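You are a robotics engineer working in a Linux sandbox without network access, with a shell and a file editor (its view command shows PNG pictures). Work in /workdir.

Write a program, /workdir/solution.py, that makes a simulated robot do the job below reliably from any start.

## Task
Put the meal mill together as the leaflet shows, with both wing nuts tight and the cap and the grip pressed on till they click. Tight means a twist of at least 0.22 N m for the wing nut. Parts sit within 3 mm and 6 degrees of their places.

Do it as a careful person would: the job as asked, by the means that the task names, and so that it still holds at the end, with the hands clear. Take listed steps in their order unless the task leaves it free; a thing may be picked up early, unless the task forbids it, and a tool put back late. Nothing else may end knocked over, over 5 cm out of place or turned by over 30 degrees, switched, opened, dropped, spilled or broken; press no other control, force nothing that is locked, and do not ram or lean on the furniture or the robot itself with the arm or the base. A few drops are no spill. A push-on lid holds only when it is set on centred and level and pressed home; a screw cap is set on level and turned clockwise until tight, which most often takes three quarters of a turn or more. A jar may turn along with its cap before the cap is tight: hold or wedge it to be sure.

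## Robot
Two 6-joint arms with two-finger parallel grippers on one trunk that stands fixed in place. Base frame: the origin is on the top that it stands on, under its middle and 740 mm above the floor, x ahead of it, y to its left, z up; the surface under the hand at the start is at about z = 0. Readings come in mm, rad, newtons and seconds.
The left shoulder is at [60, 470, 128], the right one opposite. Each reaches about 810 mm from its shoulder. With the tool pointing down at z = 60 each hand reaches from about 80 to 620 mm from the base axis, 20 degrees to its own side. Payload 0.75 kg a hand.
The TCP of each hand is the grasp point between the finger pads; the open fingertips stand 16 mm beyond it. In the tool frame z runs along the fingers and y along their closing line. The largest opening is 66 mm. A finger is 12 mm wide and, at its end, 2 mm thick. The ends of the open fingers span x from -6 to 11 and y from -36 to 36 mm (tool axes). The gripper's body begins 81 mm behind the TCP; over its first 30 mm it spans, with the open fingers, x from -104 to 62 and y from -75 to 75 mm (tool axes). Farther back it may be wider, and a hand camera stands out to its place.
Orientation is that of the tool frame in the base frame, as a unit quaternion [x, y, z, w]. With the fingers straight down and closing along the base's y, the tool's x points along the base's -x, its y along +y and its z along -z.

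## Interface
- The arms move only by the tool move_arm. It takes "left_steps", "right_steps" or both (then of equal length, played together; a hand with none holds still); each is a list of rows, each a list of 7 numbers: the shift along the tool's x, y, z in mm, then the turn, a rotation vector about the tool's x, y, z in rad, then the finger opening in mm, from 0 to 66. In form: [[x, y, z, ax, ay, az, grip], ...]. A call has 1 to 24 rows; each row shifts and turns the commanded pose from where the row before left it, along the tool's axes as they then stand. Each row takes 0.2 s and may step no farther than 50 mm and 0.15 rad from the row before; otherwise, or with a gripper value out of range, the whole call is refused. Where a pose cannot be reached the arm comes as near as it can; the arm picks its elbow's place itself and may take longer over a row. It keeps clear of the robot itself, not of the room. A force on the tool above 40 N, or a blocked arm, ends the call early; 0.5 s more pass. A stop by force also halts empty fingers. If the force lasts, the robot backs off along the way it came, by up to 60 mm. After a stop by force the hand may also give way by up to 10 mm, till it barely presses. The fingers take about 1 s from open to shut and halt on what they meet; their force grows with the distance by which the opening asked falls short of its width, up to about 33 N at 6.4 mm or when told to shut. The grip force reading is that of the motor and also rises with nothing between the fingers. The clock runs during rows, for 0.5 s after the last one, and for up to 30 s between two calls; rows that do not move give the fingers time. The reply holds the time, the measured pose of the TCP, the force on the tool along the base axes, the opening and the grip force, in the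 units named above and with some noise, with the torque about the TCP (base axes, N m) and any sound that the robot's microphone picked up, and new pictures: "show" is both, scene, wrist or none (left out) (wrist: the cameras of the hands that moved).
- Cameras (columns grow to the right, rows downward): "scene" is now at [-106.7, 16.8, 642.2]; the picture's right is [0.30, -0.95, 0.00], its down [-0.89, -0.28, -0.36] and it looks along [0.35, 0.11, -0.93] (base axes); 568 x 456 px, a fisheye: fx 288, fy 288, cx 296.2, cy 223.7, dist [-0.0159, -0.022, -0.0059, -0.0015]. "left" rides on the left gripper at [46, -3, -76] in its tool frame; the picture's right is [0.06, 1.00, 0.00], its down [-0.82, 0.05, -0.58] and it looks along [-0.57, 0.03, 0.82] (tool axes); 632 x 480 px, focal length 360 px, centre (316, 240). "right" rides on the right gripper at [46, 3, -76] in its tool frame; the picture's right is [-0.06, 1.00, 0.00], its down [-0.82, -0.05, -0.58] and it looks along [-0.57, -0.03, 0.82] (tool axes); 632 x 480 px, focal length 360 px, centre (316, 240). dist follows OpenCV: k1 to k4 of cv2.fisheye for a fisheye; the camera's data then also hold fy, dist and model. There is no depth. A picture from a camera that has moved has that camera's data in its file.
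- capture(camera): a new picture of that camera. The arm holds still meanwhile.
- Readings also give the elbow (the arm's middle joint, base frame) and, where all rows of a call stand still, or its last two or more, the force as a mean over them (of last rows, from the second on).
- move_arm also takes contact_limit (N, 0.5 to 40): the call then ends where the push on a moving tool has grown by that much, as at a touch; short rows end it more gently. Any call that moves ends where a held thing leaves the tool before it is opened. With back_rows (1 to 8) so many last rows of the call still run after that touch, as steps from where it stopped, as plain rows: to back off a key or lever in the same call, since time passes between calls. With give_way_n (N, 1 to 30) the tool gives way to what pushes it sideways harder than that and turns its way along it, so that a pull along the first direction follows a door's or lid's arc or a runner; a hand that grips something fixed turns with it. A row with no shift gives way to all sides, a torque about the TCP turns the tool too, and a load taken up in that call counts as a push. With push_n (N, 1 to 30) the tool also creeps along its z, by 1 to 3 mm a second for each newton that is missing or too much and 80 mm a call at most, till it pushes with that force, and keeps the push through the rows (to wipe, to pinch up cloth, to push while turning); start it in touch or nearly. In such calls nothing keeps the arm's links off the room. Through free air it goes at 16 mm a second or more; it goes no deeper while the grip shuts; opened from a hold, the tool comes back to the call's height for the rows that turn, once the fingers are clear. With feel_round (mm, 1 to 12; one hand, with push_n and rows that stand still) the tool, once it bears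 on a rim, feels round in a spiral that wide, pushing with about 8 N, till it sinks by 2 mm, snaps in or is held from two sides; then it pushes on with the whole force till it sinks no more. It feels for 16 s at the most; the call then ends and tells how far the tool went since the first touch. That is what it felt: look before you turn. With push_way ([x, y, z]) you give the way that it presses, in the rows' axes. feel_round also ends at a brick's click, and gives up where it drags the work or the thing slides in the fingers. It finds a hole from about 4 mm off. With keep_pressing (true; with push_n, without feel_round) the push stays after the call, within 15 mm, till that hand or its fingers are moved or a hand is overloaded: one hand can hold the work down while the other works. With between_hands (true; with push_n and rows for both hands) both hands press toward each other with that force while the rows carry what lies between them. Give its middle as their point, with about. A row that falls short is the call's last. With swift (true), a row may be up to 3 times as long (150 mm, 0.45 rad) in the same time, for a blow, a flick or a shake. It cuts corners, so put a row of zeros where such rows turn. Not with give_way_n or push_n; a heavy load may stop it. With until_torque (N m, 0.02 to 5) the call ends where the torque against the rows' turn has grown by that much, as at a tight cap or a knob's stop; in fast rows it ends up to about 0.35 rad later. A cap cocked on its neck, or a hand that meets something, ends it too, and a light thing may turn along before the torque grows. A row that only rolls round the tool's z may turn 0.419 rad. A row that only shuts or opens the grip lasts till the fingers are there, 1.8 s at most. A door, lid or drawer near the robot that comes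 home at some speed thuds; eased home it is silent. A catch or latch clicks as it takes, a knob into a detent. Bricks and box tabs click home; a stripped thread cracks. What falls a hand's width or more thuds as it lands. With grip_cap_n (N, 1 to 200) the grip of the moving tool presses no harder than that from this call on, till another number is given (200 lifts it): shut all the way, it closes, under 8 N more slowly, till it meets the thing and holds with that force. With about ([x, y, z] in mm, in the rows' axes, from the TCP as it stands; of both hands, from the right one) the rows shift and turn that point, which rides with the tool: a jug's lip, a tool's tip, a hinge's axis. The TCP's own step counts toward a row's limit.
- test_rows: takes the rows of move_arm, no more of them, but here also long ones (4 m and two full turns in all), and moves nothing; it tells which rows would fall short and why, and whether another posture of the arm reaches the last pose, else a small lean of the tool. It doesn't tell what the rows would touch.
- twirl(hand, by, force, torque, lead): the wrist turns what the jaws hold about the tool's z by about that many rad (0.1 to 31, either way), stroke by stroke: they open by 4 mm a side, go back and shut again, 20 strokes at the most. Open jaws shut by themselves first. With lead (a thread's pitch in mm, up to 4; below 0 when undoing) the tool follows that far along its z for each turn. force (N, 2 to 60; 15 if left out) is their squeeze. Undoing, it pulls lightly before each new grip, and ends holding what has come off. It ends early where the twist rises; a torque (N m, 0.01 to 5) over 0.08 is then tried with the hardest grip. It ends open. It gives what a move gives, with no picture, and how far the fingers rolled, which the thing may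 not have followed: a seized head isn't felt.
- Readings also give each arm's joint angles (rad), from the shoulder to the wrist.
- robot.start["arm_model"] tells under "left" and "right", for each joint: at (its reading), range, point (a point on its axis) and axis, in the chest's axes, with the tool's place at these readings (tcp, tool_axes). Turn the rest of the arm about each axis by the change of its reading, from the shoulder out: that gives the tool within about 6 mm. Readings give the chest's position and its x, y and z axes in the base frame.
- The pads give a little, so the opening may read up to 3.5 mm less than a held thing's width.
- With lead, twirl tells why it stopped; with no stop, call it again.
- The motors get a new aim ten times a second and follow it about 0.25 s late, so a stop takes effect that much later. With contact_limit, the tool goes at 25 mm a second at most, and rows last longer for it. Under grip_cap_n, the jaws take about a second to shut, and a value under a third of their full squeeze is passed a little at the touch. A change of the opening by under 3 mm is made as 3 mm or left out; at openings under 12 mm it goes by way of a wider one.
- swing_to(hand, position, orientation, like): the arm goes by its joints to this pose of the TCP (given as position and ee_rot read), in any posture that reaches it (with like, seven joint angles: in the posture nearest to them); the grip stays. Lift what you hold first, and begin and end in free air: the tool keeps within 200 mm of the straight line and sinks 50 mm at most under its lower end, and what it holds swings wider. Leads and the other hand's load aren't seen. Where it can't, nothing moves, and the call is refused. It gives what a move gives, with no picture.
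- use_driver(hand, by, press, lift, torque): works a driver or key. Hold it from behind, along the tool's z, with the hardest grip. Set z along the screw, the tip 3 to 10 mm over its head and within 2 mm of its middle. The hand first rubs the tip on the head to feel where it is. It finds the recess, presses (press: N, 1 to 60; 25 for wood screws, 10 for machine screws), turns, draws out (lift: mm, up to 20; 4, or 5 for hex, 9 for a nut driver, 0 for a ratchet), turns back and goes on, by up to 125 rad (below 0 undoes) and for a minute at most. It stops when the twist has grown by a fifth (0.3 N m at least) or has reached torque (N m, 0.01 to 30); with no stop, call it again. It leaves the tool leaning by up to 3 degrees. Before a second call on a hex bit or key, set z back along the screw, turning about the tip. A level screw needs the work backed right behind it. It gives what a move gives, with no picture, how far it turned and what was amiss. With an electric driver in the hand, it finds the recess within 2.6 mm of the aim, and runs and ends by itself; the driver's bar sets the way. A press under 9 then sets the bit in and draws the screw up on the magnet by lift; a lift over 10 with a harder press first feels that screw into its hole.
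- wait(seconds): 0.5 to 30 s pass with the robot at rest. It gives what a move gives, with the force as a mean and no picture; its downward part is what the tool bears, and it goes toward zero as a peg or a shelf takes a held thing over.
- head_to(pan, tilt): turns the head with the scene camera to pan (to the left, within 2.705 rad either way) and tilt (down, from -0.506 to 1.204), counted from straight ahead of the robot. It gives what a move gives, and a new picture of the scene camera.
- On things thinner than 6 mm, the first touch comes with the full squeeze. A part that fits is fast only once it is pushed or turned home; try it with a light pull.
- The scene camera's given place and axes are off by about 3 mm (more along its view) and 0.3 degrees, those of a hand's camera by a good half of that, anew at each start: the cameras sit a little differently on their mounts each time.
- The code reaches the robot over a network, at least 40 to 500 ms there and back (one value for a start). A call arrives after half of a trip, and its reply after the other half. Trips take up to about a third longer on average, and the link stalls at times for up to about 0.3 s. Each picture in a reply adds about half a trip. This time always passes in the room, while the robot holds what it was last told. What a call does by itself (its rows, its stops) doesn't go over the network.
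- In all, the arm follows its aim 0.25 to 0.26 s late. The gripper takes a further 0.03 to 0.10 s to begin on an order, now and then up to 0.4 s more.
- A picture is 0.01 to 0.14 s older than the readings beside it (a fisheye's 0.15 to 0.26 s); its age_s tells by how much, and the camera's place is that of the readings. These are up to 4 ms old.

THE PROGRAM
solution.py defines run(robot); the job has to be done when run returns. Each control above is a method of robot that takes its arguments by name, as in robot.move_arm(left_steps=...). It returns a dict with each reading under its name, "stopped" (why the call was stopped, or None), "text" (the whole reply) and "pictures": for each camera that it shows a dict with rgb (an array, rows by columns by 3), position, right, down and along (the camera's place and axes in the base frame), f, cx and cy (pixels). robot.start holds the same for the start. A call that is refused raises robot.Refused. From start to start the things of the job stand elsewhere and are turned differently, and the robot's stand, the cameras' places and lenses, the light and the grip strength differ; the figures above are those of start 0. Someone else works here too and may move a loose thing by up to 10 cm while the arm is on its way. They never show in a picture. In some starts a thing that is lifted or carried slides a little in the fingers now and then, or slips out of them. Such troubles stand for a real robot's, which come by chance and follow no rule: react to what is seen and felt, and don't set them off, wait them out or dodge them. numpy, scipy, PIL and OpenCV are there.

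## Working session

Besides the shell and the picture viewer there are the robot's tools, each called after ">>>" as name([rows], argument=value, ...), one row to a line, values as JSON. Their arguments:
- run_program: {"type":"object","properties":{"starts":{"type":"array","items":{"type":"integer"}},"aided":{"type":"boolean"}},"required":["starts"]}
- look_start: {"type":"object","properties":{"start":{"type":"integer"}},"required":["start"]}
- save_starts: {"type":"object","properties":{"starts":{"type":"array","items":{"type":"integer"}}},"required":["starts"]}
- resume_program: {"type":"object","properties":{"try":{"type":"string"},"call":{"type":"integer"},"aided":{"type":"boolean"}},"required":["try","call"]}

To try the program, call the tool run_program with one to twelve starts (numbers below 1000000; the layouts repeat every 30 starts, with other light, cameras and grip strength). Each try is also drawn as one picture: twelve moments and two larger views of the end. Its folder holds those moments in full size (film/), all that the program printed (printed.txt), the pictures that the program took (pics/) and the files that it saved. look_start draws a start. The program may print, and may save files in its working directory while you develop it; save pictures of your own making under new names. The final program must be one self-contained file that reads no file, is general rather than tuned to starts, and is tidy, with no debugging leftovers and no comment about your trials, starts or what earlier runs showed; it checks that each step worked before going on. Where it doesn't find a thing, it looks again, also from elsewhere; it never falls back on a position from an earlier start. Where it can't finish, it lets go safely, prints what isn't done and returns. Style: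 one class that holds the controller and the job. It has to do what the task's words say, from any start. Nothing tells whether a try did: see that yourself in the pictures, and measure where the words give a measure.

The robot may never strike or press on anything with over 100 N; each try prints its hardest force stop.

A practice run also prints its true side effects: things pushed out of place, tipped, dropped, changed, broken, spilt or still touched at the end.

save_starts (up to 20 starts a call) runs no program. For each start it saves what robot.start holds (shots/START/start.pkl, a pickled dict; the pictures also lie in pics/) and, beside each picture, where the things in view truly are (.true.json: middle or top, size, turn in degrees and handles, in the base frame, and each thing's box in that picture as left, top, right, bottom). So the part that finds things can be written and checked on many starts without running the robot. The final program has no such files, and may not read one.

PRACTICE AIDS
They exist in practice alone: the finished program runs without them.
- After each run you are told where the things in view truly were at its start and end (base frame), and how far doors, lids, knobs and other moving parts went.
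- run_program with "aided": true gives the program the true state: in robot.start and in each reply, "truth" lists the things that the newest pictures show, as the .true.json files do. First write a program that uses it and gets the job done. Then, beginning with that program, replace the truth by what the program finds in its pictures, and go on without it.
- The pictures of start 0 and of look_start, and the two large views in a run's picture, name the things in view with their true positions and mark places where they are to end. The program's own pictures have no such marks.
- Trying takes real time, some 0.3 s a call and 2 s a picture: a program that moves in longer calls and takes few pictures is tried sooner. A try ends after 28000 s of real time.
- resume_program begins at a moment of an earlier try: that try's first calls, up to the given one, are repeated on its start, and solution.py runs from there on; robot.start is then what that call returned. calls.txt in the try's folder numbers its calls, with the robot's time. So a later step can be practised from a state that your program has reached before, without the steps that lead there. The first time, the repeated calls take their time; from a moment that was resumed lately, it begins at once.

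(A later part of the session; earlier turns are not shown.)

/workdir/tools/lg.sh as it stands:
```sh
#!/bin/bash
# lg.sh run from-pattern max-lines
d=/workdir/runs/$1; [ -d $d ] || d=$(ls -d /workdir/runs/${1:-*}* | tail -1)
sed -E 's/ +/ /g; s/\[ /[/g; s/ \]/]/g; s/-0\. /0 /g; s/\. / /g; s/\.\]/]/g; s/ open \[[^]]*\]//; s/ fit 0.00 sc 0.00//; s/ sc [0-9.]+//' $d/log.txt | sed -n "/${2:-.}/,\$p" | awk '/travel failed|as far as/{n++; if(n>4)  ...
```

```bash
cd /workdir; cat src/e_look.py
```

```text
    # ----------------------------------------------------------------------- looking

    def look(self, camera):
        """Takes a picture and gives it its true pose, its edges and its colours."""
        picture = self.listen(self.robot.capture(camera=camera))['pictures'][camera]
        image = cv2.GaussianBlur(100 * picture['rgb'].astype(np.uint16), (0, 0), 0.7)
        view = Record(camera=camera, image=image, focal=picture['f'], dist=picture.get('dist'),
                      centre=np.array([picture['cx'], picture['cy']]) - 0.5, pose=camera_pose(picture), screens=[])
        if camera in SIDE:
            arm = self.arms[camera]
            view.joints, view.pose = arm.joints, self.pose_at(camera) @ arm.lens
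            view.screens.append(facing(solid(*fingers(arm.opening, 0.9)), inv(arm.lens)))
        view.screens += [facing(self.arm_mesh(hand), inv(view.pose)) for hand in SIDE if hand != camera]
        self.digest(view)
        return view

    def digest(self, view):
        view.clear = np.ones(view.image.shape[:2], np.uint8)
        for screen in view.screens:
            view.clear *= 1 - silhouette(view, screen)
        view.edges = edge_map(view.image) * view.clear[..., None]
        spots = self.shown(view, view.pose, WORK_AREA + (self.mill.pose[:3, 3] if self.mill else (300, 0, 0)))[1]
        if len(spots) > 15 or view.camera not in self.table_colour:
            self.table_colour[view.camera] = np.median(view.image[spots[:, 1], spots[:, 0]], axis=0)
        view.colours = colour_maps(view.image, view.clear, self.table_colour[view.camera])

    @staticmethod
    def shown(view, pose, points, border=4):
        """Which points this view's camera would show from a pose, and their pixels."""
        seen = placed(inv(pose), points)
        pixels = np.round(project(view, seen).clip(-9, 9999)).astype(int)
        shown = (seen[:, 2] > 1) & in_picture(view, pixels, border)
        shown[shown] = view.clear[pixels[shown, 1], pixels[shown, 0]] > 0
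        return shown, pixels[shown]

    def viewpoints(self, hand, target, distances, elevations, rolls=(0,), turn=15):
        """The joint positions at which the hand's camera looks at a point."""
        distance, elevation, heading, roll = np.array(
            list(product(distances, elevations, range(0, 360, turn), rolls)), float).T
        tools = pointing(radians(heading), radians(55 - elevation)) @ rz(radians(roll))
        cameras = tools @ self.arms[hand].lens
        tools[:, :3, 3] = target - cameras[:, :3, 3] - cameras[:, :3, 2] * distance[:, None]
        joints = self.joints_for(hand, tools)
        return joints[joint_room(joints) > 0.05]

    def face(self, hand, target, radius, distances, elevations, cost_of, keep_off=(), floor=50.0):
        """Takes the hand's camera to a clear view of a point. cost_of judges the lines of sight."""
        arm = self.arms[hand]
        choices = self.viewpoints(hand, target, distances, elevations)
        eyes = (self.pose_at(hand, choices) @ arm.lens)[:, :3, 3]
        costs = cost_of(target - eyes) + norm((choices - arm.joints) * JOINT_LEVER, axis=1) / 1800
        points = np.concatenate([self.obstacles(hand), *keep_off])
        around = points[norm(points - target, axis=1) > radius] - target
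        tries = 3
        for i in np.argsort(costs):
            ray = unit(eyes[i] - target)
            ahead = around[(around @ ray > 0) & (around @ ray < norm(eyes[i] - target))]
            if (tries and norm(np.cross(ahead, ray), axis=1).min(initial=99) > 9
                    and self.clearance(hand, choices[i], points, FULL_OPENING, floor, 22) >= 22
                    and self.allowed(hand, choices[i])):
                arm.order, tries = FULL_OPENING, tries - 1
                if self.travel(hand, choices[i]):
                    return True
        return False

    # ------------------------------------------------------------------- calibrating

    def find_mill(self):
        """Finds the mill's body, the largest red thing, with the head's camera."""
        kind = KINDS['mill']
        for pan, tilt in ((0.0, 1.1), (0.3, 0.95), (-0.3, 0.95)):
            self.note(self.robot.head_to(pan=pan, tilt=tilt))
            view = self.look('scene')
            spots = ground(view, np.dstack(np.indices(view.clear.shape)[::-1]), 40)
            red = (view.colours['red'] > 127) & (abs(spots - (375, 0, 40)) < (275, 450, 1)).all(2)
            count, _, sizes, centres = cv2.connectedComponentsWithStats(
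                cv2.morphologyEx(red.astype(np.uint8), cv2.MORPH_OPEN, np.ones((5, 5))))
            if count > 1:
                x, y, _ = ground(view, centres[1 + sizes[1:, cv2.CC_STAT_AREA].argmax()], 45)
                mill = Record(name='mill', kind=kind, seated=True)
                starts = [shift(x, y) @ rz(radians(yaw)) for yaw in range(-40, 41, 10)]
                locate([view], mill, starts, 30, (10, 10, 0, 0, 0, 0.2))
                if mill.score > 0.4:
                    self.mill = mill
                    self.things.append(mill)
                    return True
        return False

    def find_clutter(self):
        """Finds the tall things at the back of the table, which the arms have to keep off."""
        view = self.look('scene')
        spots = list(product(range(400, 800, 90), range(-630, 631, 90)))
        for name, yaws in (('leaflet', range(-45, 46, 15)), ('tin', [0])):
            thing = Record(name=name, kind=KINDS[name], seated=False)
            starts = [shift(x, y) @ rz(radians(yaw)) for x, y in spots for yaw in yaws]
            locate([view], thing, starts, 60, (20, 20, 0, 0, 0, 0.2), keep=5)
            if thing.score > 0.25:
                self.things.append(thing)

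    def fit_lens(self, hand, views):
        """Finds where the camera truly sits on the hand, from the open fingers in its pictures."""
        arm, steps = self.arms[hand], []
        for view in views:
            seen = Record(**{**vars(view), 'pose': arm.given_lens, 'screens': [], 'edges': edge_map(view.image)})
            tips = Record(kind=Record(mesh=solid(*fingers(FULL_OPENING, 0, FINGER)), colour=None), pose=np.eye(4))
            offset, _ = best_shift(seen, tips.kind, tips.pose, 20)
            free = loose(seen, (2, 2, 2, 0.003, 0.003, 0.003), seen.pose)
            free.step[:2] = -offset * 100 / seen.focal
            seen.pose = seen.pose @ nudge(free.step)
            refine([seen], [tips], [free], (10, 6, 4, 3, 2, 2))
            steps.append(free.step)
        arm.lens = arm.given_lens @ nudge(np.median(steps, axis=0))

    def sight_mill(self, view, reach):
        """Finds the mill in a hand's picture and keeps that for the calibration."""
        mill = self.mill
        offset, _ = best_shift(view, mill.kind, mill.pose, reach)
        view.pose = view.pose @ nudge([0, 0, 0, offset[1] / view.focal, -offset[0] / view.focal, 0])
        refine([view], [mill], [loose(view, (30, 30, 30, 0.2, 0.2, 0.2), mill.pose @ shift(z=70))],
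               (14, 10, 7, 5, 3, 2, 2))
        if mill.fit > 0.4 and mill.count > 300:
            self.sightings.append((view.camera, view.joints, inv(view.pose) @ mill.pose))

    def fit_arms(self):
        """Finds the joint offsets, the hands' mounts and the mill's pose that suit all sightings."""
        first, middle = self.mill.pose, shift(z=70)

        def apply(x):
            self.mill.pose = shift(x[0], x[1]) @ first @ rz(x[2] / 300)
            for (hand, arm), (offsets, mount, base) in zip(self.arms.items(), x[3:].reshape(2, 3, 6)):
                shoulder = shift(*SHOULDER[hand])
                arm.offsets, arm.mount = offsets / 150, nudge(mount / (3, 3, 3, 1000, 1000, 1000))
                arm.base = shoulder @ nudge(base / (5, 5, 5, 1500, 1500, 1500)) @ inv(shoulder)

        def residuals(x):
            apply(x)
            errors = np.array([inv(self.mill.pose @ middle) @ self.pose_at(hand, joints) @ self.arms[hand].lens
                               @ seen @ middle for hand, joints, seen in self.sightings])
            return np.r_[(step_of(errors) * (1, 1, 1, 120, 120, 120)).ravel(), 0.06 * x]

        result = least_squares(residuals, np.zeros(39), loss='soft_l1')
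        apply(result.x)
        return result.fun[:-39].reshape(-1, 6)

    def tour(self, hand, goals):
        """Takes a picture from each of some joint positions high over the table."""
        arm, goals, views = self.arms[hand], list(goals), []
        while goals:
            goal = goals.pop(int(norm((goals - arm.joints) * JOINT_LEVER, axis=1).argmin()))
            if self.travel(hand, goal, 35):
                views.append(self.look(hand))
        self.park(hand)
        return views

    def calibrate(self):
        """Shows the mill to each hand's camera from widely different postures. Returns the views."""
        views = []
        for hand in SIDE:
            points, choices = self.obstacles(hand), []
            for distance in range(280, 700, 50):
                if len(choices) < 120 or distance < 450:
                    choices += [q for q in self.viewpoints(hand, placed(self.mill.pose, (0, 0, 70)), [distance],
                                                           range(15, 90, 8), (-30, 0, 30))
                                if self.clearance(hand, q, points, floor=225) >= 36]
            choices, chosen = np.array(choices), [self.arms[hand].joints]
            for _ in range(9):
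                chosen.append(choices[norm(choices[:, None] - chosen, axis=2).min(1).argmax()])
            own = self.tour(hand, chosen[1:])
            for view in own:
                self.sight_mill(view, 60)
            self.fit_lens(hand, own)
            self.arms[hand].view = Record(**{key: vars(own[0])[key] for key in ('image', 'clear', 'focal', 'centre', 'dist')})
            views += own
        for again in (True, False):
            self.misfit = self.fit_arms()
            self.sightings = []
            for view in views:
                view.pose = self.pose_at(view.camera, view.joints) @ self.arms[view.camera].lens
                if again:
                    self.sight_mill(view, 12)
        return views

    # ----------------------------------------------------------------- finding things

    def covered(self, view, pose, spots):
        """Which spots this view's camera would show well from a pose."""
        rays = pose[:3, 3] - spots
        return self.shown(view, pose, spots, 30)[0] & (norm(rays, axis=1) < 560) & (unit(rays)[:, 2] > 0.7)

    def survey(self, views):
        """Adds views from above till they show each spot of the work area twice."""
        spots = placed(self.mill.pose, WORK_AREA)
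        for hand in SIDE:
            own = spots[:, 1] * SIDE[hand] < 20
            points = self.obstacles(hand)
            choices = np.concatenate([self.viewpoints(hand, spot, (400,), (65, 85), turn=45)
                                      for spot in spots[own][::5]])
            cover = np.array([self.covered(self.arms[hand].view, pose, spots) & own
                              for pose in self.pose_at(hand, choices) @ self.arms[hand].lens])
            need, goals = 2.0 - sum((self.covered(view, view.pose, spots) for view in views), 0 * spots[:, 0]), []
            while len(goals) < 9:
                gains = cover @ need.clip(0, 2) ** 2 * self.random.uniform(0.9, 1.0, len(cover))
                best = gains.argmax()
                if gains[best] < 12:
                    break
                if self.clearance(hand, choices[best], points, floor=215) >= 36:
                    goals.append(choices[best])
                    need -= cover[best]
                cover[norm(choices - choices[best], axis=1) < 0.25] = False
            views += self.tour(hand, goals)
        self.floor = 0.0
        return views

    def levels_at(self, name, point):
        """The heights at which a thing of this name could rest near a point."""
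        levels = {0.0, 12.0} if name == 'bridge' else {0.0}
        for thing in self.things:
            if thing.name in SHELVES and name not in SHELVES:
                *size, level = SHELVES[thing.name]
                if (abs(placed(inv(thing.pose), point)[:2]) < np.add(size, 8)).all():
                    levels.add(level)
        return levels

    def fitted(self, views, name, middle, reach, slack=0.0):
        """A thing of this name for each way in which it can rest near a point, fitted to the views."""
        kind, trials, lean = KINDS[name], [], 0.002
        groups = [resting_poses(kind, *middle[:2], level, int(np.clip(300 / kind.radius, 4, 18)), [rest])
                  for level in self.levels_at(name, middle) for rest in kind.rests]
        if name == 'shaft' and middle[2] > 60:
            upright = Record(kind=kind, pose=shift(*middle[:2], 6))
            groups, lean = [[pose @ rz(yaw) for pose in leaning_poses(upright, (9,)) for yaw in (0, 0.5, 1.0)]], 0.02
        for starts in groups:
            trials.append(Record(name=name, kind=kind, seated=False, sure=False))
            trials[-1].views = locate(views, trials[-1], starts, reach, (5, 5, 0.3, lean, lean, 0.2),
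                                      keep=2 + 3 * (lean > 0.01), slack=slack)
        return trials

    def weigh(self, views, name, middle):
        """A thing of this name near a point, placed and scored by the views that show it best."""
        radius = KINDS[name].radius
        ring = (middle + circle(min(radius * 0.6, 40), 0, 8))[None]
        merits = [sample(view, view.open, ring).mean() ** 2 * scale_at(view, middle)
                  * unit(view.pose[:3, 3] - middle)[2] for view in views]
        views = [views[i] for i in np.argsort(merits)[:-5:-1] if merits[i] > 0.3 * max(merits)]
        leads = []
        for thing in self.fitted(views[:1], name, middle, 6 + radius / (2 if name == 'pan' else 4)) if views else ():
            doubt = 0.12 * sum(n == name and norm(spot - middle_of(thing)) < 15 for n, spot in self.misses)
            doubt += 0.15 * (name == 'shaft' and middle[2] < 60)
            doubt -= 0.1 * any(radius < 25 and norm(middle_of(t) - middle) < 100 for t in self.all_named('board'))
            del thing.views
            leads.append(Record(name=name, thing=thing, views=views, doubt=doubt,
                                score=match(views, thing.kind, thing.pose, 3) - doubt))
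        return max(leads, key=lambda lead: lead.score, default=Record(name=name, score=0.0))

    def find(self, views, names, faintest=0.2):
        """Finds things of these names in the views and adds them to the known ones."""
        low, high = placed(self.mill.pose, WORK_AREA).min(0) - 60, placed(self.mill.pose, WORK_AREA).max(0) + 60
        cells = np.dstack(np.meshgrid(*(np.arange(low[i], high[i], CELL) for i in (0, 1)), indexing='ij'))
        for view in views:
            view.open = view.clear * ~cover(view, Record(kind=Record(mesh=FEET), pose=np.eye(4)))
            for thing in self.things:
                if thing.name not in SHELVES or thing is self.mill:
                    view.open *= ~cover(view, thing, 10)
                    explain(view, thing)
        names = list(names)
        for shelves, least in ((True, 0.2), (False, 0.4), (False, faintest)):
            leads = self.leads(views, [name for name in names if (name in SHELVES) == shelves], cells)
            while True:
                lead = max((t for t in leads if t.name in names and t.score > least),
                           key=lambda t: t.score, default=None)
                if lead is None:
                    break
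                thing, before = lead.thing, lead.score
                lead.score = thing.score = match(lead.views, thing.kind, thing.pose, 3) - lead.doubt
                if lead.score > before - 0.01:
                    self.adopt(thing, views)
                    names.remove(thing.name)
                    lead.score = 0.0

    def leads(self, views, names, cells):
        """Things of these names, weighed at the spots where their colours show."""
        votes, leads = {}, []
        for name in dict.fromkeys(names):
            kind = KINDS[name]
            heights = (40,) if name == 'hopper' else (12, 30) if kind.radius < 25 else (12,)
            colour = 'steel' if name == 'pan' else kind.colour
            for z in heights:
                if (colour, z) not in votes:
                    votes[colour, z] = colour_vote(views, colour, np.insert(cells, 2, z, axis=2))
            spots = likely_spots(kind, [votes[colour, z] for z in heights], cells, 7)
            if name == 'shaft':
                spots[:0] = [placed(t.pose, (0, y, 104)) for t in self.all_named('block') for y in (-30, 30)]
            for number, spot in enumerate(spots):
                leads.append(self.weigh(views, name, spot))
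                if kind.radius > 60 and number and max(t.score for t in leads if t.name == name) > 0.42:
                    break
        return leads

    def adopt(self, thing, views):
        """Adds a thing to the known ones, so that nothing else is seen in its place."""
        self.things.append(thing)
        for view in views:
            if thing.name not in SHELVES:
                explain(view, thing)
            else:
                view.colours['brown'] *= ~cover(view, thing)
        if thing.name == 'bridge' and thing.pose[2, 3] > 6 and not self.all_named('rest'):
            self.things.append(Record(name='rest', kind=KINDS['rest'], seated=False, pose=shift(z=-12) @ thing.pose))

    def all_named(self, name):
        return [thing for thing in self.things if thing.name == name]

    def is_seated(self, name):
        return any(thing.seated for thing in self.all_named(name))

    def missing(self):
        """The names of the parts that have not been found."""
        names = [step.name for step in STAGES]
        for thing in self.things:
            if thing.name in names:
                names.remove(thing.name)
        return names

    def forget(self, thing):
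        """Drops a part that is no longer where it was, and notes that place."""
        self.things = [other for other in self.things if other is not thing]
        self.misses.append((thing.name, middle_of(thing)))

    def views_of(self, middle, radius, distance, elevation, count=1, earlier=()):
        """Pictures of a point on the table, from as many sides."""
        views = list(earlier)

        def cost_of(rays):
            steep = abs(np.degrees(np.arcsin(unit(rays)[:, 2])) + elevation) / 40
            alike = sum((unit(rays) @ view.pose[:3, 2] - 0.7).clip(0, 1) * 8 for view in views)
            return steep + alike + norm(rays, axis=1) / 150 + self.random.uniform(0, 0.1, len(rays))

        for _ in range(count):
            for hand in sorted(SIDE, key=lambda hand: norm(SHOULDER[hand] - middle)):
                self.park(OTHER[hand])
                if self.face(hand, middle, radius, distance + np.array([0, 40, 90]), (42, 54, 64, 75, 85), cost_of):
                    views.append(self.look(hand))
                    break
        return views

    def search(self, name, everywhere):
        """Looks for a lost part around where it was last, or on the whole table."""
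        spots = [spot for missed, spot in self.misses if missed == name]
        if everywhere or not spots:
            for hand in SIDE:
                self.park(hand)
                self.open_to(hand, FULL_OPENING)
            views = self.survey([])
        else:
            views = self.views_of(spots[-1] * (1, 1, 0), 90, 340, 78, 3)
        self.find(views, self.missing(), 0.13)

    def recognise(self, views, names, middle, reach):
        """The thing, of any of these names, that close views show near a point. The first name is likeliest."""
        best = max((trial for name, way in product(names, (1, -1))
                    for trial in self.fitted(views[::way], name, middle, reach, SLACK)),
                   key=lambda trial: trial.score + 0.02 * (trial.name == names[0]))
        if best.kind.order in (2, 4) and abs(best.pose[2, 2]) > 0.9:
            best_turn(best.views, best)
            locate(views, best, [best.pose], 1, (2, 2, 0.5, 0.002, 0.002, 0.05), slack=SLACK)
        if 0.2 < best.score < 0.55 and best.name != 'shaft':
            leaning = Record(**vars(best))
            locate(views, leaning, leaning_poses(best), 5, (5, 5, 3, 0.1, 0.1, 0.2), keep=5, slack=SLACK)
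            best = leaning if leaning.score > best.score + 0.1 else best
        del best.views
        return best

    def inspect(self, thing):
        """Looks closely at a loose part, and finds out what it is and how it rests.

        Returns whether it is the part that it was taken for.
        """
        name, kind, middle, views = thing.name, thing.kind, middle_of(thing), []
        for elevation in (62, 62) if name == 'shaft' else (75, 45):
            views = self.views_of(middle, kind.radius + 12, 130 + kind.radius * 1.3, elevation, earlier=views)
        if not views:
            return False
        doubted = self.missing() + [t.name for t in self.things if t.kind.grips and not t.sure]
        rivals = {other for other in doubted if other != name and KINDS[other].colour == kind.colour
                  and 0.6 < KINDS[other].radius / kind.radius < 1.6 and kind.radius < 45 and not thing.sure}
        for reach in np.array([12, 36]) + kind.radius / 4:
            best = self.recognise(views, [name, *sorted(rivals)], middle, reach)
            if best.score > 0.35:
                break
        known = [t for t in self.loose_parts(thing) if norm(middle_of(t) - middle_of(best)) < 8]
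        if best.score < 0.35 or any(t.sure or t.name == best.name for t in known):
            self.forget(thing)
            return False
        if best.name != name and best.name not in self.missing():
            double = min((t for t in self.all_named(best.name) if not t.sure), key=lambda t: t.score)
            double.name, double.kind = name, kind
        vars(thing).update(vars(best), sure=True)
        return best.name == name
```

```bash
cd /workdir; cat src/f_plan.py src/b_parts.py
```

```text
    # ---------------------------------------------------------------------- planning

    def named(self, name):
        return self.all_named(name)[0]

    def seat_of(self, step):
        return self.named(step.base).pose @ step.seat

    def way_of(self, step):
        return self.named(step.base).pose[:3, :3] @ step.way

    def pan_corridor(self):
        """Points on the table in front of the mill, where the pan has to pass."""
        return placed(self.mill.pose, list(product(range(-190, -50, 5), range(-30, 31, 5), [10])))

    def free_places(self, thing):
        """Some poses on the table, well apart, in which a part could be set down."""
        kind, spots = thing.kind, placed(self.mill.pose, WORK_AREA)
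        spots = spots[(spots[:, 0] > 80) & (spots[:, 0] < 560) & (abs(WORK_AREA[:, 1]) < 440)]
        points = np.concatenate([self.fixtures([thing]), *placed(self.mill.pose, [circle(r, 0, 60) for r in (60, 115)])])
        if not self.is_seated('pan'):
            points = np.r_[points, self.pan_corridor(), self.pan_corridor() - (30, 0, 0)]
        near = cKDTree(points[points[:, 2] < 260, :2])
        room = near.query(spots[:, :2])[0]
        merit = np.where(room > 30, room.clip(0, 90 + kind.radius) - 0.12 * abs(spots[:, 1]), -np.inf)
        steady = [rest for rest in kind.rests if rest[2, 2] > -0.9 and (kind.order != 2 or abs(rest[2, 0]) < 0.99)]
        places = []
        for _ in range(12):
            if merit.max() > -np.inf:
                spot = spots[merit.argmax()]
                merit[norm(spots - spot, axis=1) < 100] = -np.inf
                places += [pose for pose in resting_poses(kind, *spot[:2], step=30, rests=steady)
                           if near.query(placed(pose, kind.cloud[::5])[:, :2])[0].min() > 20]
        return places

    def first_costs(self, hand, tools, grips, rise):
        """The least that grips at these tool poses can cost: by reach, lean and the table alone."""
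        costs = np.full(tools.shape[:-2], np.inf)
        lowest = (tools[..., 2, :3] @ HAND_CORNERS.T.astype(tools.dtype)).min(-1) + tools[..., 2, 3]
        widths = np.array([grip.width for grip in grips])[:, None]
        slant = abs(tools[..., 2, 1])
        fine = (lowest - slant * (widths / 2 + 7) > 1.2) & (slant < 0.5) & (tools[..., 2, 2] < 0.2)
        room = np.minimum(joint_room(self.joints_for(hand, tools[fine])),
                          joint_room(self.joints_for(hand, shift(*rise) @ tools[fine])))
        costs[fine] = np.where(room > 0.02, 0.03 / (room.clip(0, 1) + 0.05), np.inf)
        return costs + 2 * slant * (widths > 5) + np.array([grip.cost for grip in grips])[:, None] / 2

    def least_gap(self, hand, poses, points, opening):
        """The least clearance at some tool poses; the test ends at the first one that fails."""
        least = 12.0
        for joints in self.joints_for(hand, np.array(poses)):
            if joint_room(joints) < -0.02:
                return 0.0
            least = min(least, self.clearance(hand, joints, points, opening, enough=least, laden=False))
            if least < 1.2:
                return 0.0
        return least

    def table_cost(self, hand, kind, pose, grip, points):
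        """What the lack of room adds to the cost of a grip on a part that rests at this pose."""
        tool, opening = pose @ grip.pose, min(FULL_OPENING, grip.width + 14)
        poses = [tool @ shift(z=-back) for back in (0, 20, grip.run_up)]
        least = self.least_gap(hand, poses, np.r_[points, placed(pose, kind.cloud).astype(np.float32)], opening)
        least = min(least, self.least_gap(hand, [shift(z=35) @ tool], points, grip.width))
        return 2.5 / least if least > 1.2 else np.inf

    def seat_cost(self, hand, step, seat, grip, points):
        """The same for a part on its way to the seat; also how far before it to let go."""
        way, best = self.way_of(step), (np.inf, 0.0)
        for drop in np.linspace(0, step.drop, int(step.drop / 4) + 2):
            pose = shift(*(-drop * way)) @ seat
            tool = pose @ grip.pose
            least = self.least_gap(hand, [tool @ shift(z=-back) for back in (0, 20, grip.run_up - 15)], points,
                                   min(FULL_OPENING, grip.width + 9))
            if least > 1.2:
                best = min(best, (2.5 / least + drop / 15, drop))
            if least > 5:
                break
        if best[0] < np.inf:
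            poses = [shift(*(-ahead * way)) @ seat @ grip.pose
                     for ahead in np.linspace(step.entry, best[1], int(step.entry / 25) + 2)[:-1]]
            least = self.least_gap(hand, poses, points, grip.width)
            best = (best[0] + 2.5 / least if least > 1.2 else np.inf, best[1])
        return best

    def plan(self, thing, step=None, without=()):
        """The first of the cheapest moves that bring a part to its seat, or just to a free spot.

        On its way the part may be set down on the table, to turn it or to change hands.
        """
        kind, grips, hands = thing.kind, thing.kind.grips, list(SIDE)
        points = self.fixtures([thing, *without])
        poses = np.array([grip.pose for grip in grips])[:, None]
        turns = rz(np.arange(kind.order) * 2 * pi / kind.order)
        places = [thing.pose, *self.free_places(thing)]
        # costs[place, hand, grip, turn] start as lower bounds, and are made true where they matter.
        costs = np.array([[self.first_costs(hand, place @ turns @ poses, grips, (0, 0, 35)) for hand in hands]
                          + np.array(0.8 * (place[2, 2] < 0.9)) for place in places])
        costs += np.array([[1.5 * sum(failure == (hand, id(grip)) for failure in self.failures) for grip in grips]
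                           for hand in hands])[..., None]
        tables, allowed = Record(costs=costs, least=costs.min(-1), known=np.zeros(costs.shape, bool)), set()
        if step:
            seats = self.seat_of(step) @ rz(np.arange(step.order) * 2 * pi / step.order)
            costs = np.array([self.first_costs(hand, seats @ poses, grips, -step.entry * self.way_of(step))
                              for hand in hands]) + self.seat_bias(step, seats, poses)
            goals = Record(costs=costs, least=costs.min(-1), known=np.zeros(costs.shape, bool))
            drops = np.zeros(costs.shape)
        # How a square hole is turned can't be seen while its part lies on its side.
        keyed = step and step.name in ('cone burr', 'worm')
        blind = np.array([np.inf if keyed and place[2, 2] < 0.9 else 0.0 for place in places])[:, None, None]
        for count in range(4000):
            # values[n][place, hand, grip] is the cost still to come for a part just taken up, with n more stops.
            values = [blind + (goals.least if step else tables.least[1:].min(0, initial=np.inf))]
            stops = []
            for _ in range(3 if step else 0):
                onward = (tables.least + values[-1])[1:].min((1, 2), initial=np.inf)
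                stops.append(tables.least[1:] + onward[:, None, None] + 2.5)
                values.append(np.minimum(values[0], stops[-1].min(0, initial=np.inf)))
            place, chain = 0, []
            for level in range(len(values) - 1, -1, -1):
                total = tables.least[place] + values[level][place]
                h, g = np.unravel_index(total.argmin(), total.shape)
                if np.isinf(total[h, g]):
                    return None
                chain.append((place, h, g, tables.costs[place, h, g].argmin()))
                if step and values[level][place, h, g] == values[0][place, h, g]:
                    chain.append((h, g, goals.costs[h, g].argmin()))
                    break
                place = 1 + (stops[level - 1] if step else tables.least[1:])[:, h, g].argmin()
                chain.append((place, h, g, tables.costs[place, h, g].argmin()))
            unknown = [at for at in chain if not (tables if len(at) == 4 else goals).known[at]]
            for at in unknown:
                (h, g, k), book = at[-3:], tables if len(at) == 4 else goals
                if book is tables:
                    extra = self.table_cost(hands[h], kind, places[at[0]] @ turns[k], grips[g], points)
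                else:
                    extra, drops[at] = self.seat_cost(hands[h], step, seats[k], grips[g], points)
                book.costs[at] += max(extra - (0.4 if book is tables else 0.8) - count / 250, -0.1)
                book.known[at], book.least[at[:-1]] = True, book.costs[at[:-1]].min()
            for at in chain[:2] * (not unknown):
                if len(at) == 4 and at not in allowed:
                    hand, tool = hands[at[1]], places[at[0]] @ turns[at[3]] @ grips[at[2]].pose
                    allowed.add(at)
                    if not all(self.allowed(hand, self.joints_for(hand, tool @ shift(z=-back)), len(allowed) < 30)
                               for back in (0, 55)):
                        tables.costs[at], unknown = np.inf, [at]
                        tables.least[at[:-1]] = tables.costs[at[:-1]].min()
            if not unknown:
                (_, h, g, k), end = chain[:2]
                final = len(end) == 3
                return Record(hand=hands[h], grip=grips[g], turn=turns[k], final=final, moves=len(chain) // 2,
                              goal=inv(self.seat_of(step)) @ seats[end[-1]] if final
                              else places[end[0]] @ turns[end[-1]], drop=drops[end] if final else 0.0)
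        return None

    def seat_bias(self, step, seats, poses):
        """What a stage adds to the cost of each grip and turn at its seat."""
        if step.name == 'crank':
            return np.where(seats[:, :3, 0] @ self.mill.pose[:3, 1] < -0.7, 0.0, np.inf)
        if step.name == 'pan':
            return np.where(poses[..., 1, 3] < -25, 0.0, np.inf)
        return np.where(abs(poses[..., 2, 1]) < 0.6, 0.0, np.inf)

    def loose_parts(self, but=None):
        return [thing for thing in self.things if thing.kind.grips and not thing.seated and thing is not but]

    def blocker(self, thing, step):
        """The loose part that leaves no room to move this one, if there is such a part."""
        near = cKDTree(placed(thing.pose, thing.kind.cloud))
        if step and step.name == 'pan':
            near = cKDTree(np.r_[near.data, self.pan_corridor()])
        others = sorted(self.loose_parts(thing), key=lambda t: near.query(placed(t.pose, t.kind.cloud))[0].min())
        if self.plan(thing, step, others):
            return next(t for i, t in enumerate(others) if self.plan(thing, step, others[:i + 1]))
        return None

    def can_pick(self, thing, points):
        """Whether some hand could take a part up among these points."""
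        kind = thing.kind
        poses = thing.pose @ rz(np.arange(kind.order) * 2 * pi / kind.order)
        for hand in SIDE:
            costs = self.first_costs(hand, poses @ np.array([grip.pose for grip in kind.grips])[:, None], kind.grips,
                                     (0, 0, 35))
            if any(self.table_cost(hand, kind, poses[k], kind.grips[g], points) < np.inf
                   for g, k in zip(*np.nonzero(costs < np.inf))):
                return True
        return False

    def misplaced(self):
        """The loose parts that lie in the pan's way, or that the growing mill would put out of reach."""
        corridor, points = cKDTree(self.pan_corridor()[:, :2]), self.fixtures(self.loose_parts())
        seats, found = {'mill': self.mill.pose}, []
        for step in STAGES:
            for thing in self.all_named(step.name) * (step.name not in seats and step.name != 'pan'):
                if not thing.seated and (corridor.query(placed(thing.pose, thing.kind.cloud)[:, :2])[0].min() < 8
                                         or not self.can_pick(thing, points)):
                    found.append(thing)
            seats[step.name] = seats[step.base] @ step.seat
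            points = np.r_[points, placed(seats[step.name], KINDS[step.name].cloud).astype(np.float32)]
        return found


# ------------------------------------------------------------------------- the parts
# Each has its origin in the middle of its bottom. Ears, lugs and wings lie along y.

ROUND = 24
PITCHES = (0, -12, 12, -24, 24, -33, 33, -40, 40, -44, 46, 50, 54)
STEEP_PITCHES = (*PITCHES, -50, -60, 62, -72, 72, -84, 84)


def pinches(width, spots, depth, pitches=PITCHES, headings=(0,), cost=0.0, axes=np.eye(4), dip=0.0):
    """Grips that close on a spot of a part, depth behind the fingertips. The first spot is best.

    With dip, the fingers are aimed so much deeper, to have their tips on the table.
    """
    return [Record(width=width, cost=cost + 0.3 * rank + abs(pitch) / 100, dip=dip,
                   pose=shift(*spot) @ axes @ pointing(radians(heading), radians(pitch)) @ shift(-3, 0, depth - 16))
            for rank, spot in enumerate(spots) for heading in headings for pitch in pitches]


def round_pinches(width, z, depth=5, headings=(0,)):
    """Grips across a turned part; those off its axis are for when it lies on its side."""
    return [*pinches(width, [(0, 0, z)], depth, STEEP_PITCHES, headings),
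            *(grip for x in (-2.5, 2.5) for grip in pinches(width, [(x, 0, z)], depth, (-43, -40, 47, 50), headings))]


def kind_of(colour, lofts, order=ROUND, tilts=(0,), grips=(), painted=None):
    """A kind of thing. It looks the same at order turns, and can rest at these tilts about y.

    A tilt that is a pair also gives a roll about the thing's own axis.
    """
    mesh = solid(*lofts)
    middle = (mesh.corners.min(0) + mesh.corners.max(0)) / 2
    rests = [ry(tilt) @ rz(roll) @ shift(*-middle) for tilt, roll in radians([np.r_[t, 0][:2] for t in tilts])]
    radius = norm(mesh.corners - middle, axis=1).max()
    cloud = cloud_of(mesh, 3.0 if len(grips) or len(lofts) > 9 and radius < 200 else 6.0 if radius < 90 else 12.0)
    for grip in grips:
        seen = placed(inv(grip.pose), cloud)
        grip.run_up = max(55.0, 40 - seen[(abs(seen[:, :2]) < (35, grip.width / 2 + 25)).all(1), 2].min())
    return Record(colour=colour, mesh=mesh, paint=solid(*lofts[:painted]), cloud=cloud, middle=middle,
                  radius=radius, order=order,
                  rests=[shift(z=-placed(rest, mesh.corners)[:, 2].min()) @ rest for rest in rests],
                  grips=[g for g in grips if gap(placed(inv(g.pose), cloud), BODY_PLANES) > 8])


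def tray_ring(inset, z):
    return octagon(inset - 28.6, 28.6 - inset, inset - 27, 59.4 - inset, z, 2.2)


POST = 74.0
CRANK_ARM = 110.0
LEG = np.array([(-49.6, 33.6), (-41.6, 30.6), (49.6, 30.6), (49.6, 49.6), (-49.6, 49.6)])
WING = placed(rz(pi / 2) @ rx(pi / 2),
              prism([(7.5, 2), (12, 3), (19, 12), (19, 20), (12.3, 21), (7.5, 13)], -2, 2))
PANELS = list(product(range(6, 200, 88), range(-204, 200, 102)))
WALL_PINCHES = [Record(width=2.0, dip=0.0, cost=0.1 + abs(pitch) / 100 + abs(abs(side) - 30) / 200,
                       pose=rz(radians(side)) @ shift(48.5, 0, 47) @ ry(radians(24))
                       @ pointing(way * pi / 2, radians(pitch)) @ shift(-3, 0, -8))
                for side in (-45, -30, -15, 0, 15, 30, 45) for way in (-1, 1) for pitch in (-20, 0, 20, 35)]

KINDS = {
    'mill': kind_of('red', [
        box(-73.8, 58.8, -83.6, 83.6, 0.4, 8), box(-49.6, 49.6, -49.6, 49.6, 46.8, 73.4),
        box(40, 49.6, -31, 31, 8, 46.8), prism(LEG, 8, 46.8)[:-1], prism(LEG[::-1] * (1, -1), 8, 46.8)[:-1],
        lathe((37, 73.4), (37, 95.2), (29.1, 95.2), (29.1, 80.1), (23.6, 80.1), (23.6, 74.2), (4.6, 74.2),
              (4.6, 74.1), count=32),
        *(lathe((5, 8), (5, 8.6), (0, 9.5), count=12) + (x, y, 0) for x in (-57.9, 43.7) for y in (-69.6, 69.6)),
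        *both_ways(soft_box(-12.4, 12.4, 46, 86.1, 49.2, 72.4, 1.6), mouth(rectangle(28.8, 36.7, -6, 6, 95.2)),
                   lathe((3.85, 73), (3.85, 206.1), (2.9, 207.9), (0, 207.9), count=16) + (0, POST, 0))], 1),
    'pan': kind_of('dark', [
        soft_box(-5.5, 5.5, -59.2, -26.5, 8.3, 31.4, 1.4),
        capped(tray_ring(0, 0), tray_ring(0, 33.6), tray_ring(0.4, 33.6), tray_ring(0.4, 1.2))], 1,
        grips=[*pinches(11, [(0, -50, 22), (0, -46, 22)], 10, (0, -8, 8, -15, 15, -20, 20, -25, 25, -35, 35, 45), (90, 270)),
               *pinches(58, [(0, 10, 24), (0, -12, 24), (0, 35, 24)], 8, PITCHES, (90, 270), 0.5),
               *pinches(1.2, [(0, 59, 27)], 8, PITCHES, (0, 180), 1.0)], painted=1),
    'shaft': kind_of('steel', [
        lathe((0, 0), (2.8, 0), (4, 2), (4, 22), (8, 22), (8, 27.5), square(10, 27.5), square(10, 91),
              (5, 96.6), (5, 166), square(7.1, 166), square(7.1, 178.2), (2.9, 184), (2.9, 193.2), (1.5, 196),
              (0, 196))], 4, (91.2,),
        [*pinches(10, [(0, 0, 135), (0, 0, 110)], 12, STEEP_PITCHES, (0, 22, 45, 68)),
         *pinches(10, [(0, 0, 105)], 3.5, (-84, -72, -60, -44, 46, 62, 72, 84), cost=1.0)]),
    'cone burr': kind_of('dark', [
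        lathe(square(10.3, 0), (20.7, 0), (17.75, 17), (12.35, 34), square(10.3, 34), square(10.3, 0))], 4, (0, 104, 180),
        pinches(37, [(0, 0, 13), (0, 0, 19)], 8, STEEP_PITCHES, range(0, 90, 15))),
    'worm': kind_of('gold', [
        lathe(square(10.4, 0), (11.1, 0), (11.1, 32), square(10.4, 32), square(10.4, 0))], 4, (0, 90),
        pinches(23, [(0, 0, 19)], 8, STEEP_PITCHES, range(0, 90, 15))),
    'ring burr': kind_of('dark', [
        lathe((23.3, 0), (28.75, 0), (28.75, 28), (23.3, 28), (23.3, 0), count=32),
        *both_ways(box(-4.5, 4.5, 28.4, 35.6, 8, 17.7))], 2, (0,),
        pinches(58, [(0, 0, 20), (0, 0, 16)], 8, STEEP_PITCHES, range(45, 136, 9))),
    'hopper': kind_of('steel', [
        lathe((31, 0), (32.6, 0), (32.6, 14.5), (57.8, 66), (55.5, 66), (29.9, 13.4), (23.3, 13), (23.3, 10), (31, 10),
              (31, 0), count=32),
        *both_ways(box(-12.8, 12.8, 56.5, 87.6, 60.2, 66), mouth(circle(5.05, 66), 0, POST))], 2,
        grips=WALL_PINCHES, painted=1),
    'spacer': kind_of('dark', [lathe((4.8, 0), (8.8, 0), (8.8, 20), (5.0, 20), (4.8, 0))], ROUND, (0, 90),
                      round_pinches(18, 12, 6)),
    'bridge': kind_of('red', [
        box(-14, 14, -90, 90, 0, 10), mouth(circle(8.1, 10)), *both_ways(mouth(circle(4.8, 10), 0, POST))], 2,
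        grips=[*pinches(28, [(0, 0, 5), (0, 20, 5), (0, -20, 5)], 4, PITCHES[:9], (90,)),
               *pinches(28, [(0, 0, 8), (0, 35, 8), (0, -35, 8)], 3, PITCHES[:9], (90,), 0.6)]),
    'bush': kind_of('gold', [
        lathe((5.1, 0), (7.8, 0), (7.8, 10), (12, 10), (12, 22), (5.1, 22), (5.1, 0))], ROUND, (0, 90, 180),
        [*round_pinches(24, 16.5, 4), *pinches(24, [(0, 0, 14)], 4, (-140, -130, 130, 140))]),
    'wing nut': kind_of('gold', [lathe((4.3, 0), (8, 0), (8, 11), (4.3, 11), (4.3, 0)), *both_ways(WING)], 2,
                        (0, 90, (90, 18), (90, -18)),
                        [*round_pinches(38, 16),
                         *pinches(37, [(0, 0, 16)], 5, (-84, -78, -72, 62, 68, 74, 84), (-18, 18), 1.0, dip=2.5),
                         *pinches(11, [(-4, 0, 5.5)], 4, PITCHES[:9], (90, 270), 1.0, ry(-pi / 2))]),
    'setting ring': kind_of('gold', [lathe((5.1, 0), (16.2, 0), (16.2, 13.5), (5.1, 13.5), (5.1, 0))], ROUND, (0, 90),
                            round_pinches(32, 9)),
    'crank': kind_of('dark', [
        lathe((0, 0), (11.9, 0), (11.9, 13.7), square(7.1, 13.7), square(7.1, 0)),
        box(10, CRANK_ARM - 9, -7, 7, 5.1, 12.4),
        lathe((0, 0), (10.8, 0), (10.8, 13.7), (0, 13.7)) + (CRANK_ARM, 0, 0),
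        lathe((3.9, 13.7), (3.9, 42), (2.5, 44.8), (0, 44.8), count=16) + (CRANK_ARM, 0, 0)], 1,
        grips=pinches(14, [(30, 0, 9), (45, 0, 9), (65, 0, 9)], 5, PITCHES[:9], (0, 180)), painted=3),
    'grip': kind_of('wood', [
        lathe((0, 1), (4.2, 1), (4.2, 0), (13, 0), (13.1, 34), (15.5, 46), (13, 55.8), (6.5, 59.7), (0, 59.7))],
        ROUND, (0, 87), [*pinches(26, [(0, 0, 26)], 8, STEEP_PITCHES), *pinches(31, [(0, 0, 45)], 10)]),
    'cap': kind_of('dark', [lathe((0, 1), (3.2, 1), (3.2, 0), (9.7, 0), (9.7, 15.7), (5.8, 19.8), (0, 19.8))], ROUND,
                   (0, 90, 180), [*round_pinches(20, 10, 6), *pinches(20, [(0, 0, 9)], 5, (-140, -130, 130, 140))]),
    'block': kind_of('brown', [box(-35, 35, -55, 55, 0, 26)], 2),
    'board': kind_of('brown', [box(-50, 50, -50, 50, 0, 12),
                               *(box(x - 3, x + 3, y - 3, y + 3, 12, 20) for x in (-26, 26) for y in (-26, 26))], 4),
    'rest': kind_of('brown', [box(-6, 6, -39, 39, 0, 12), *both_ways(box(-28, 28, 39, 51, 0, 12))], 2),
    'tin': kind_of('gold', [lathe((66, 0), (66, 150)), lathe((66, 150), (66, 176), (0, 176))], painted=1),
    'leaflet': kind_of('red', [placed(shift(-75) @ ry(-pi / 3), loft) for loft in (
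        *(mouth(rectangle(x + 12, x + 36, y + 34, y + 68, 0.1)) for x, y in PANELS), box(0, 303, -209, 209, -3, 0),
        *(mouth(rectangle(x, x + 88, y, y + 102, 0)) for x, y in PANELS))], 1, painted=len(PANELS)),
}
```

```bash
cd /workdir; W=170 tools/lg.sh 033_start11 "STAGE 10" 400 | grep -v -E "settled|views|hold moved" | head -150
```

```text
STAGE 10 wing nut
 1127 inspect wing nut d=[-0.7 0.2 -0.1] r=[0 0 -0.4] fit 0.75 [1124, 1127]
 plan wing nut left pitch 47 final True moves 1 drop 0 to [0 0 0] 2.1s
 1133 pre-grasp d=[1.4 0 -1.3] r=[0 0 0.5] fit 0.80 [1133]
 1135 grasp d=[0.4 0 -1.3] r=[-0.1 -0.1 -0] 
 [1137 move_arm] stopped in row 6 (left hand): the held thing left the tool; the commanded pose is now the measured one 
 RECOVER wing nut
 SEARCH wing nut False
 got [('wing nut', array([453., 378., 8]), 0.67), ('wing nut', array([185., 407., 10]), 0.66)] missing []
 1155 inspect wing nut d=[0.8 0.4 -0.1] r=[0 0 -1.3] fit 0.70 [1152, 1155]
 1162 inspect wing nut d=[0.4 0.4 -0.4] r=[0 0 0.4] fit 0.78 [1158, 1162]
 recovered True
 1170 inspect wing nut d=[-0.2 -0.3 0.1] r=[0 0 -0.5] fit 0.78 [1166, 1170]
 plan wing nut left pitch -43 final True moves 1 drop 0 to [0 0 0] 2.6s
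 1178 pre-grasp d=[0.9 -0.1 -1] r=[0 0.1 0.3] fit 0.81 [1178]
 [1180 move_arm] None left hand out of reach, approached as far as the arm can: row 2 (row 2: the arm would meet the robot's body; short by 3.0 mm and 0.0 rad)
 1182 grasp d=[5.1 5.5 7.4] r=[0.6 -0.4 0.3] 
 1183 bad width 0.0 d=[0 0 0] r=[0 0 -0] fit 0.81 
 [1188 move_arm] stopped in row 6 (left hand): the arm was blocked (arm near the robot's body); the commanded pose is now the measured one 
 travel failed left [0.44 -0.54 2.49 0.08 1.54 0.22]
 1202 inspect wing nut d=[-0.6 0 1.1] r=[0.1 -0.1 -0.1] fit 0.77 [1198, 1202]
 plan wing nut left pitch 50 final True moves 1 drop 0 to [0 0 0] 2.4s
 1208 pre-grasp d=[-0.6 -0.5 -0.4] r=[0 0 -0.1] fit 0.74 [1208]
 [1210 move_arm] None left hand out of reach, approached as far as the arm can: row 1 (row 1: the arm would meet the robot's body; short by 3.0 mm and 0.0 rad)
 1212 grasp d=[5.7 5.6 6.2] r=[0.4 -0.5 0.2] 
 1213 bad width 0.0 d=[0 0 0] r=[0 0 -0] fit 0.74 
 [1218 move_arm] stopped in row 7 (left hand): the arm was blocked (arm near the robot's body); the commanded pose is now the measured one 
 travel failed left [0.45 -0.54 2.49 0.08 1.54 0.23]
 1232 inspect wing nut d=[0.6 1.1 0.1] r=[0 0 -179.4] fit 0.76 [1227, 1232]
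 plan wing nut left pitch 47 final True moves 1 drop 0 to [0 0 0] 2.0s
 1238 pre-grasp d=[-0.3 -1.1 0] r=[0 0 -0.2] fit 0.79 [1238]
 1242 grasp d=[5.3 6.3 6.1] r=[0.5 -0.1 0.3] 
 1243 bad width 0.0 d=[0 0 0] r=[0 0 -0] fit 0.79 
 [1248 move_arm] stopped in row 7 (left hand): the arm was blocked (arm near the robot's body); the commanded pose is now the measured one 
 1260 inspect wing nut d=[0.2 1 -0] r=[0 0 180] fit 0.76 [1255, 1260]
 plan wing nut left pitch 47 final True moves 1 drop 0 to [0 0 0] 3.2s
 1269 pre-grasp d=[-0.5 -0.9 0.1] r=[0 0 -0.1] fit 0.74 [1269]
 1273 grasp d=[6 6.2 6.6] r=[0.4 0.1 0.4] 
 1274 bad width 0.0 d=[0 0 0] r=[0 0 0] fit 0.74 
 [1279 move_arm] stopped in row 7 (left hand): the arm was blocked (arm near the robot's body); the commanded pose is now the measured one 
 1288 inspect wing nut d=[0.8 0.9 -0.1] r=[0 0 -179.9] fit 0.77 [1283, 1288]
 plan wing nut left pitch 54 final True moves 1 drop 0 to [0 0 0] 1.9s
 1296 pre-grasp d=[-1 -1.3 -0.1] r=[0 0 -0.9] fit 0.71 [1296]
 1300 grasp d=[5.7 5.7 5.6] r=[0.5 -0.2 0.1] 
 1301 bad width 0.0 d=[0 0 0] r=[0 0 -0] fit 0.71 
 [1308 move_arm] stopped in row 11 (left hand): the arm was blocked (arm near the robot's body); the commanded pose is now the measured one 
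 1332 inspect wing nut NO wing nut d=[0 0 0] r=[0 0 -0] fit 0.71 
 1348 inspect wing nut d=[-1.8 0.1 0.4] r=[0 0 9.4] fit 0.75 [1344, 1348]
 plan wing nut NONE 0.4s
 1355 inspect wing nut d=[-0.2 0 -0.2] r=[0 0 179.9] fit 0.79 [1351, 1355]
 plan wing nut NONE 0.7s
 1363 inspect wing nut d=[0 0 -0] r=[0 0 0.1] fit 0.83 [1359, 1363]
 plan wing nut NONE 0.9s
 1371 inspect wing nut d=[-0.1 0 -0] r=[0 0 -0] fit 0.78 [1367, 1371]
 plan wing nut NONE 0.4s
 1379 inspect wing nut d=[0.2 0 0.1] r=[0 0 0.1] fit 0.81 [1375, 1379]
 plan wing nut NONE 0.4s
 1387 inspect wing nut d=[0.3 -0.2 -0] r=[0 0 0.2] fit 0.80 [1383, 1387]
 plan wing nut NONE 0.4s
 1395 inspect wing nut d=[-0.3 0.3 -0.1] r=[0 0 -0.1] fit 0.79 [1391, 1395]
 plan wing nut NONE 0.4s
 1403 inspect wing nut d=[0.2 -0.1 0.1] r=[0 0 -0.2] fit 0.81 [1399, 1403]
 plan wing nut NONE 0.4s
 1411 inspect wing nut d=[-0.3 -0.3 -0] r=[0 0 -0] fit 0.77 [1407, 1411]
 plan wing nut NONE 0.4s
 1419 inspect wing nut d=[0.1 0.6 -0] r=[0 0 0.5] fit 0.83 [1415, 1419]
 plan wing nut NONE 0.5s
FAILED 10 wing nut the wing nut does not go into its place
CHECKPOINT end call 1421 real 3815 (robot 3345) clock 2904
the bridge has slipped out of the right hand
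the bush has slipped out of the left hand
the wing nut has slipped out of the left hand
```

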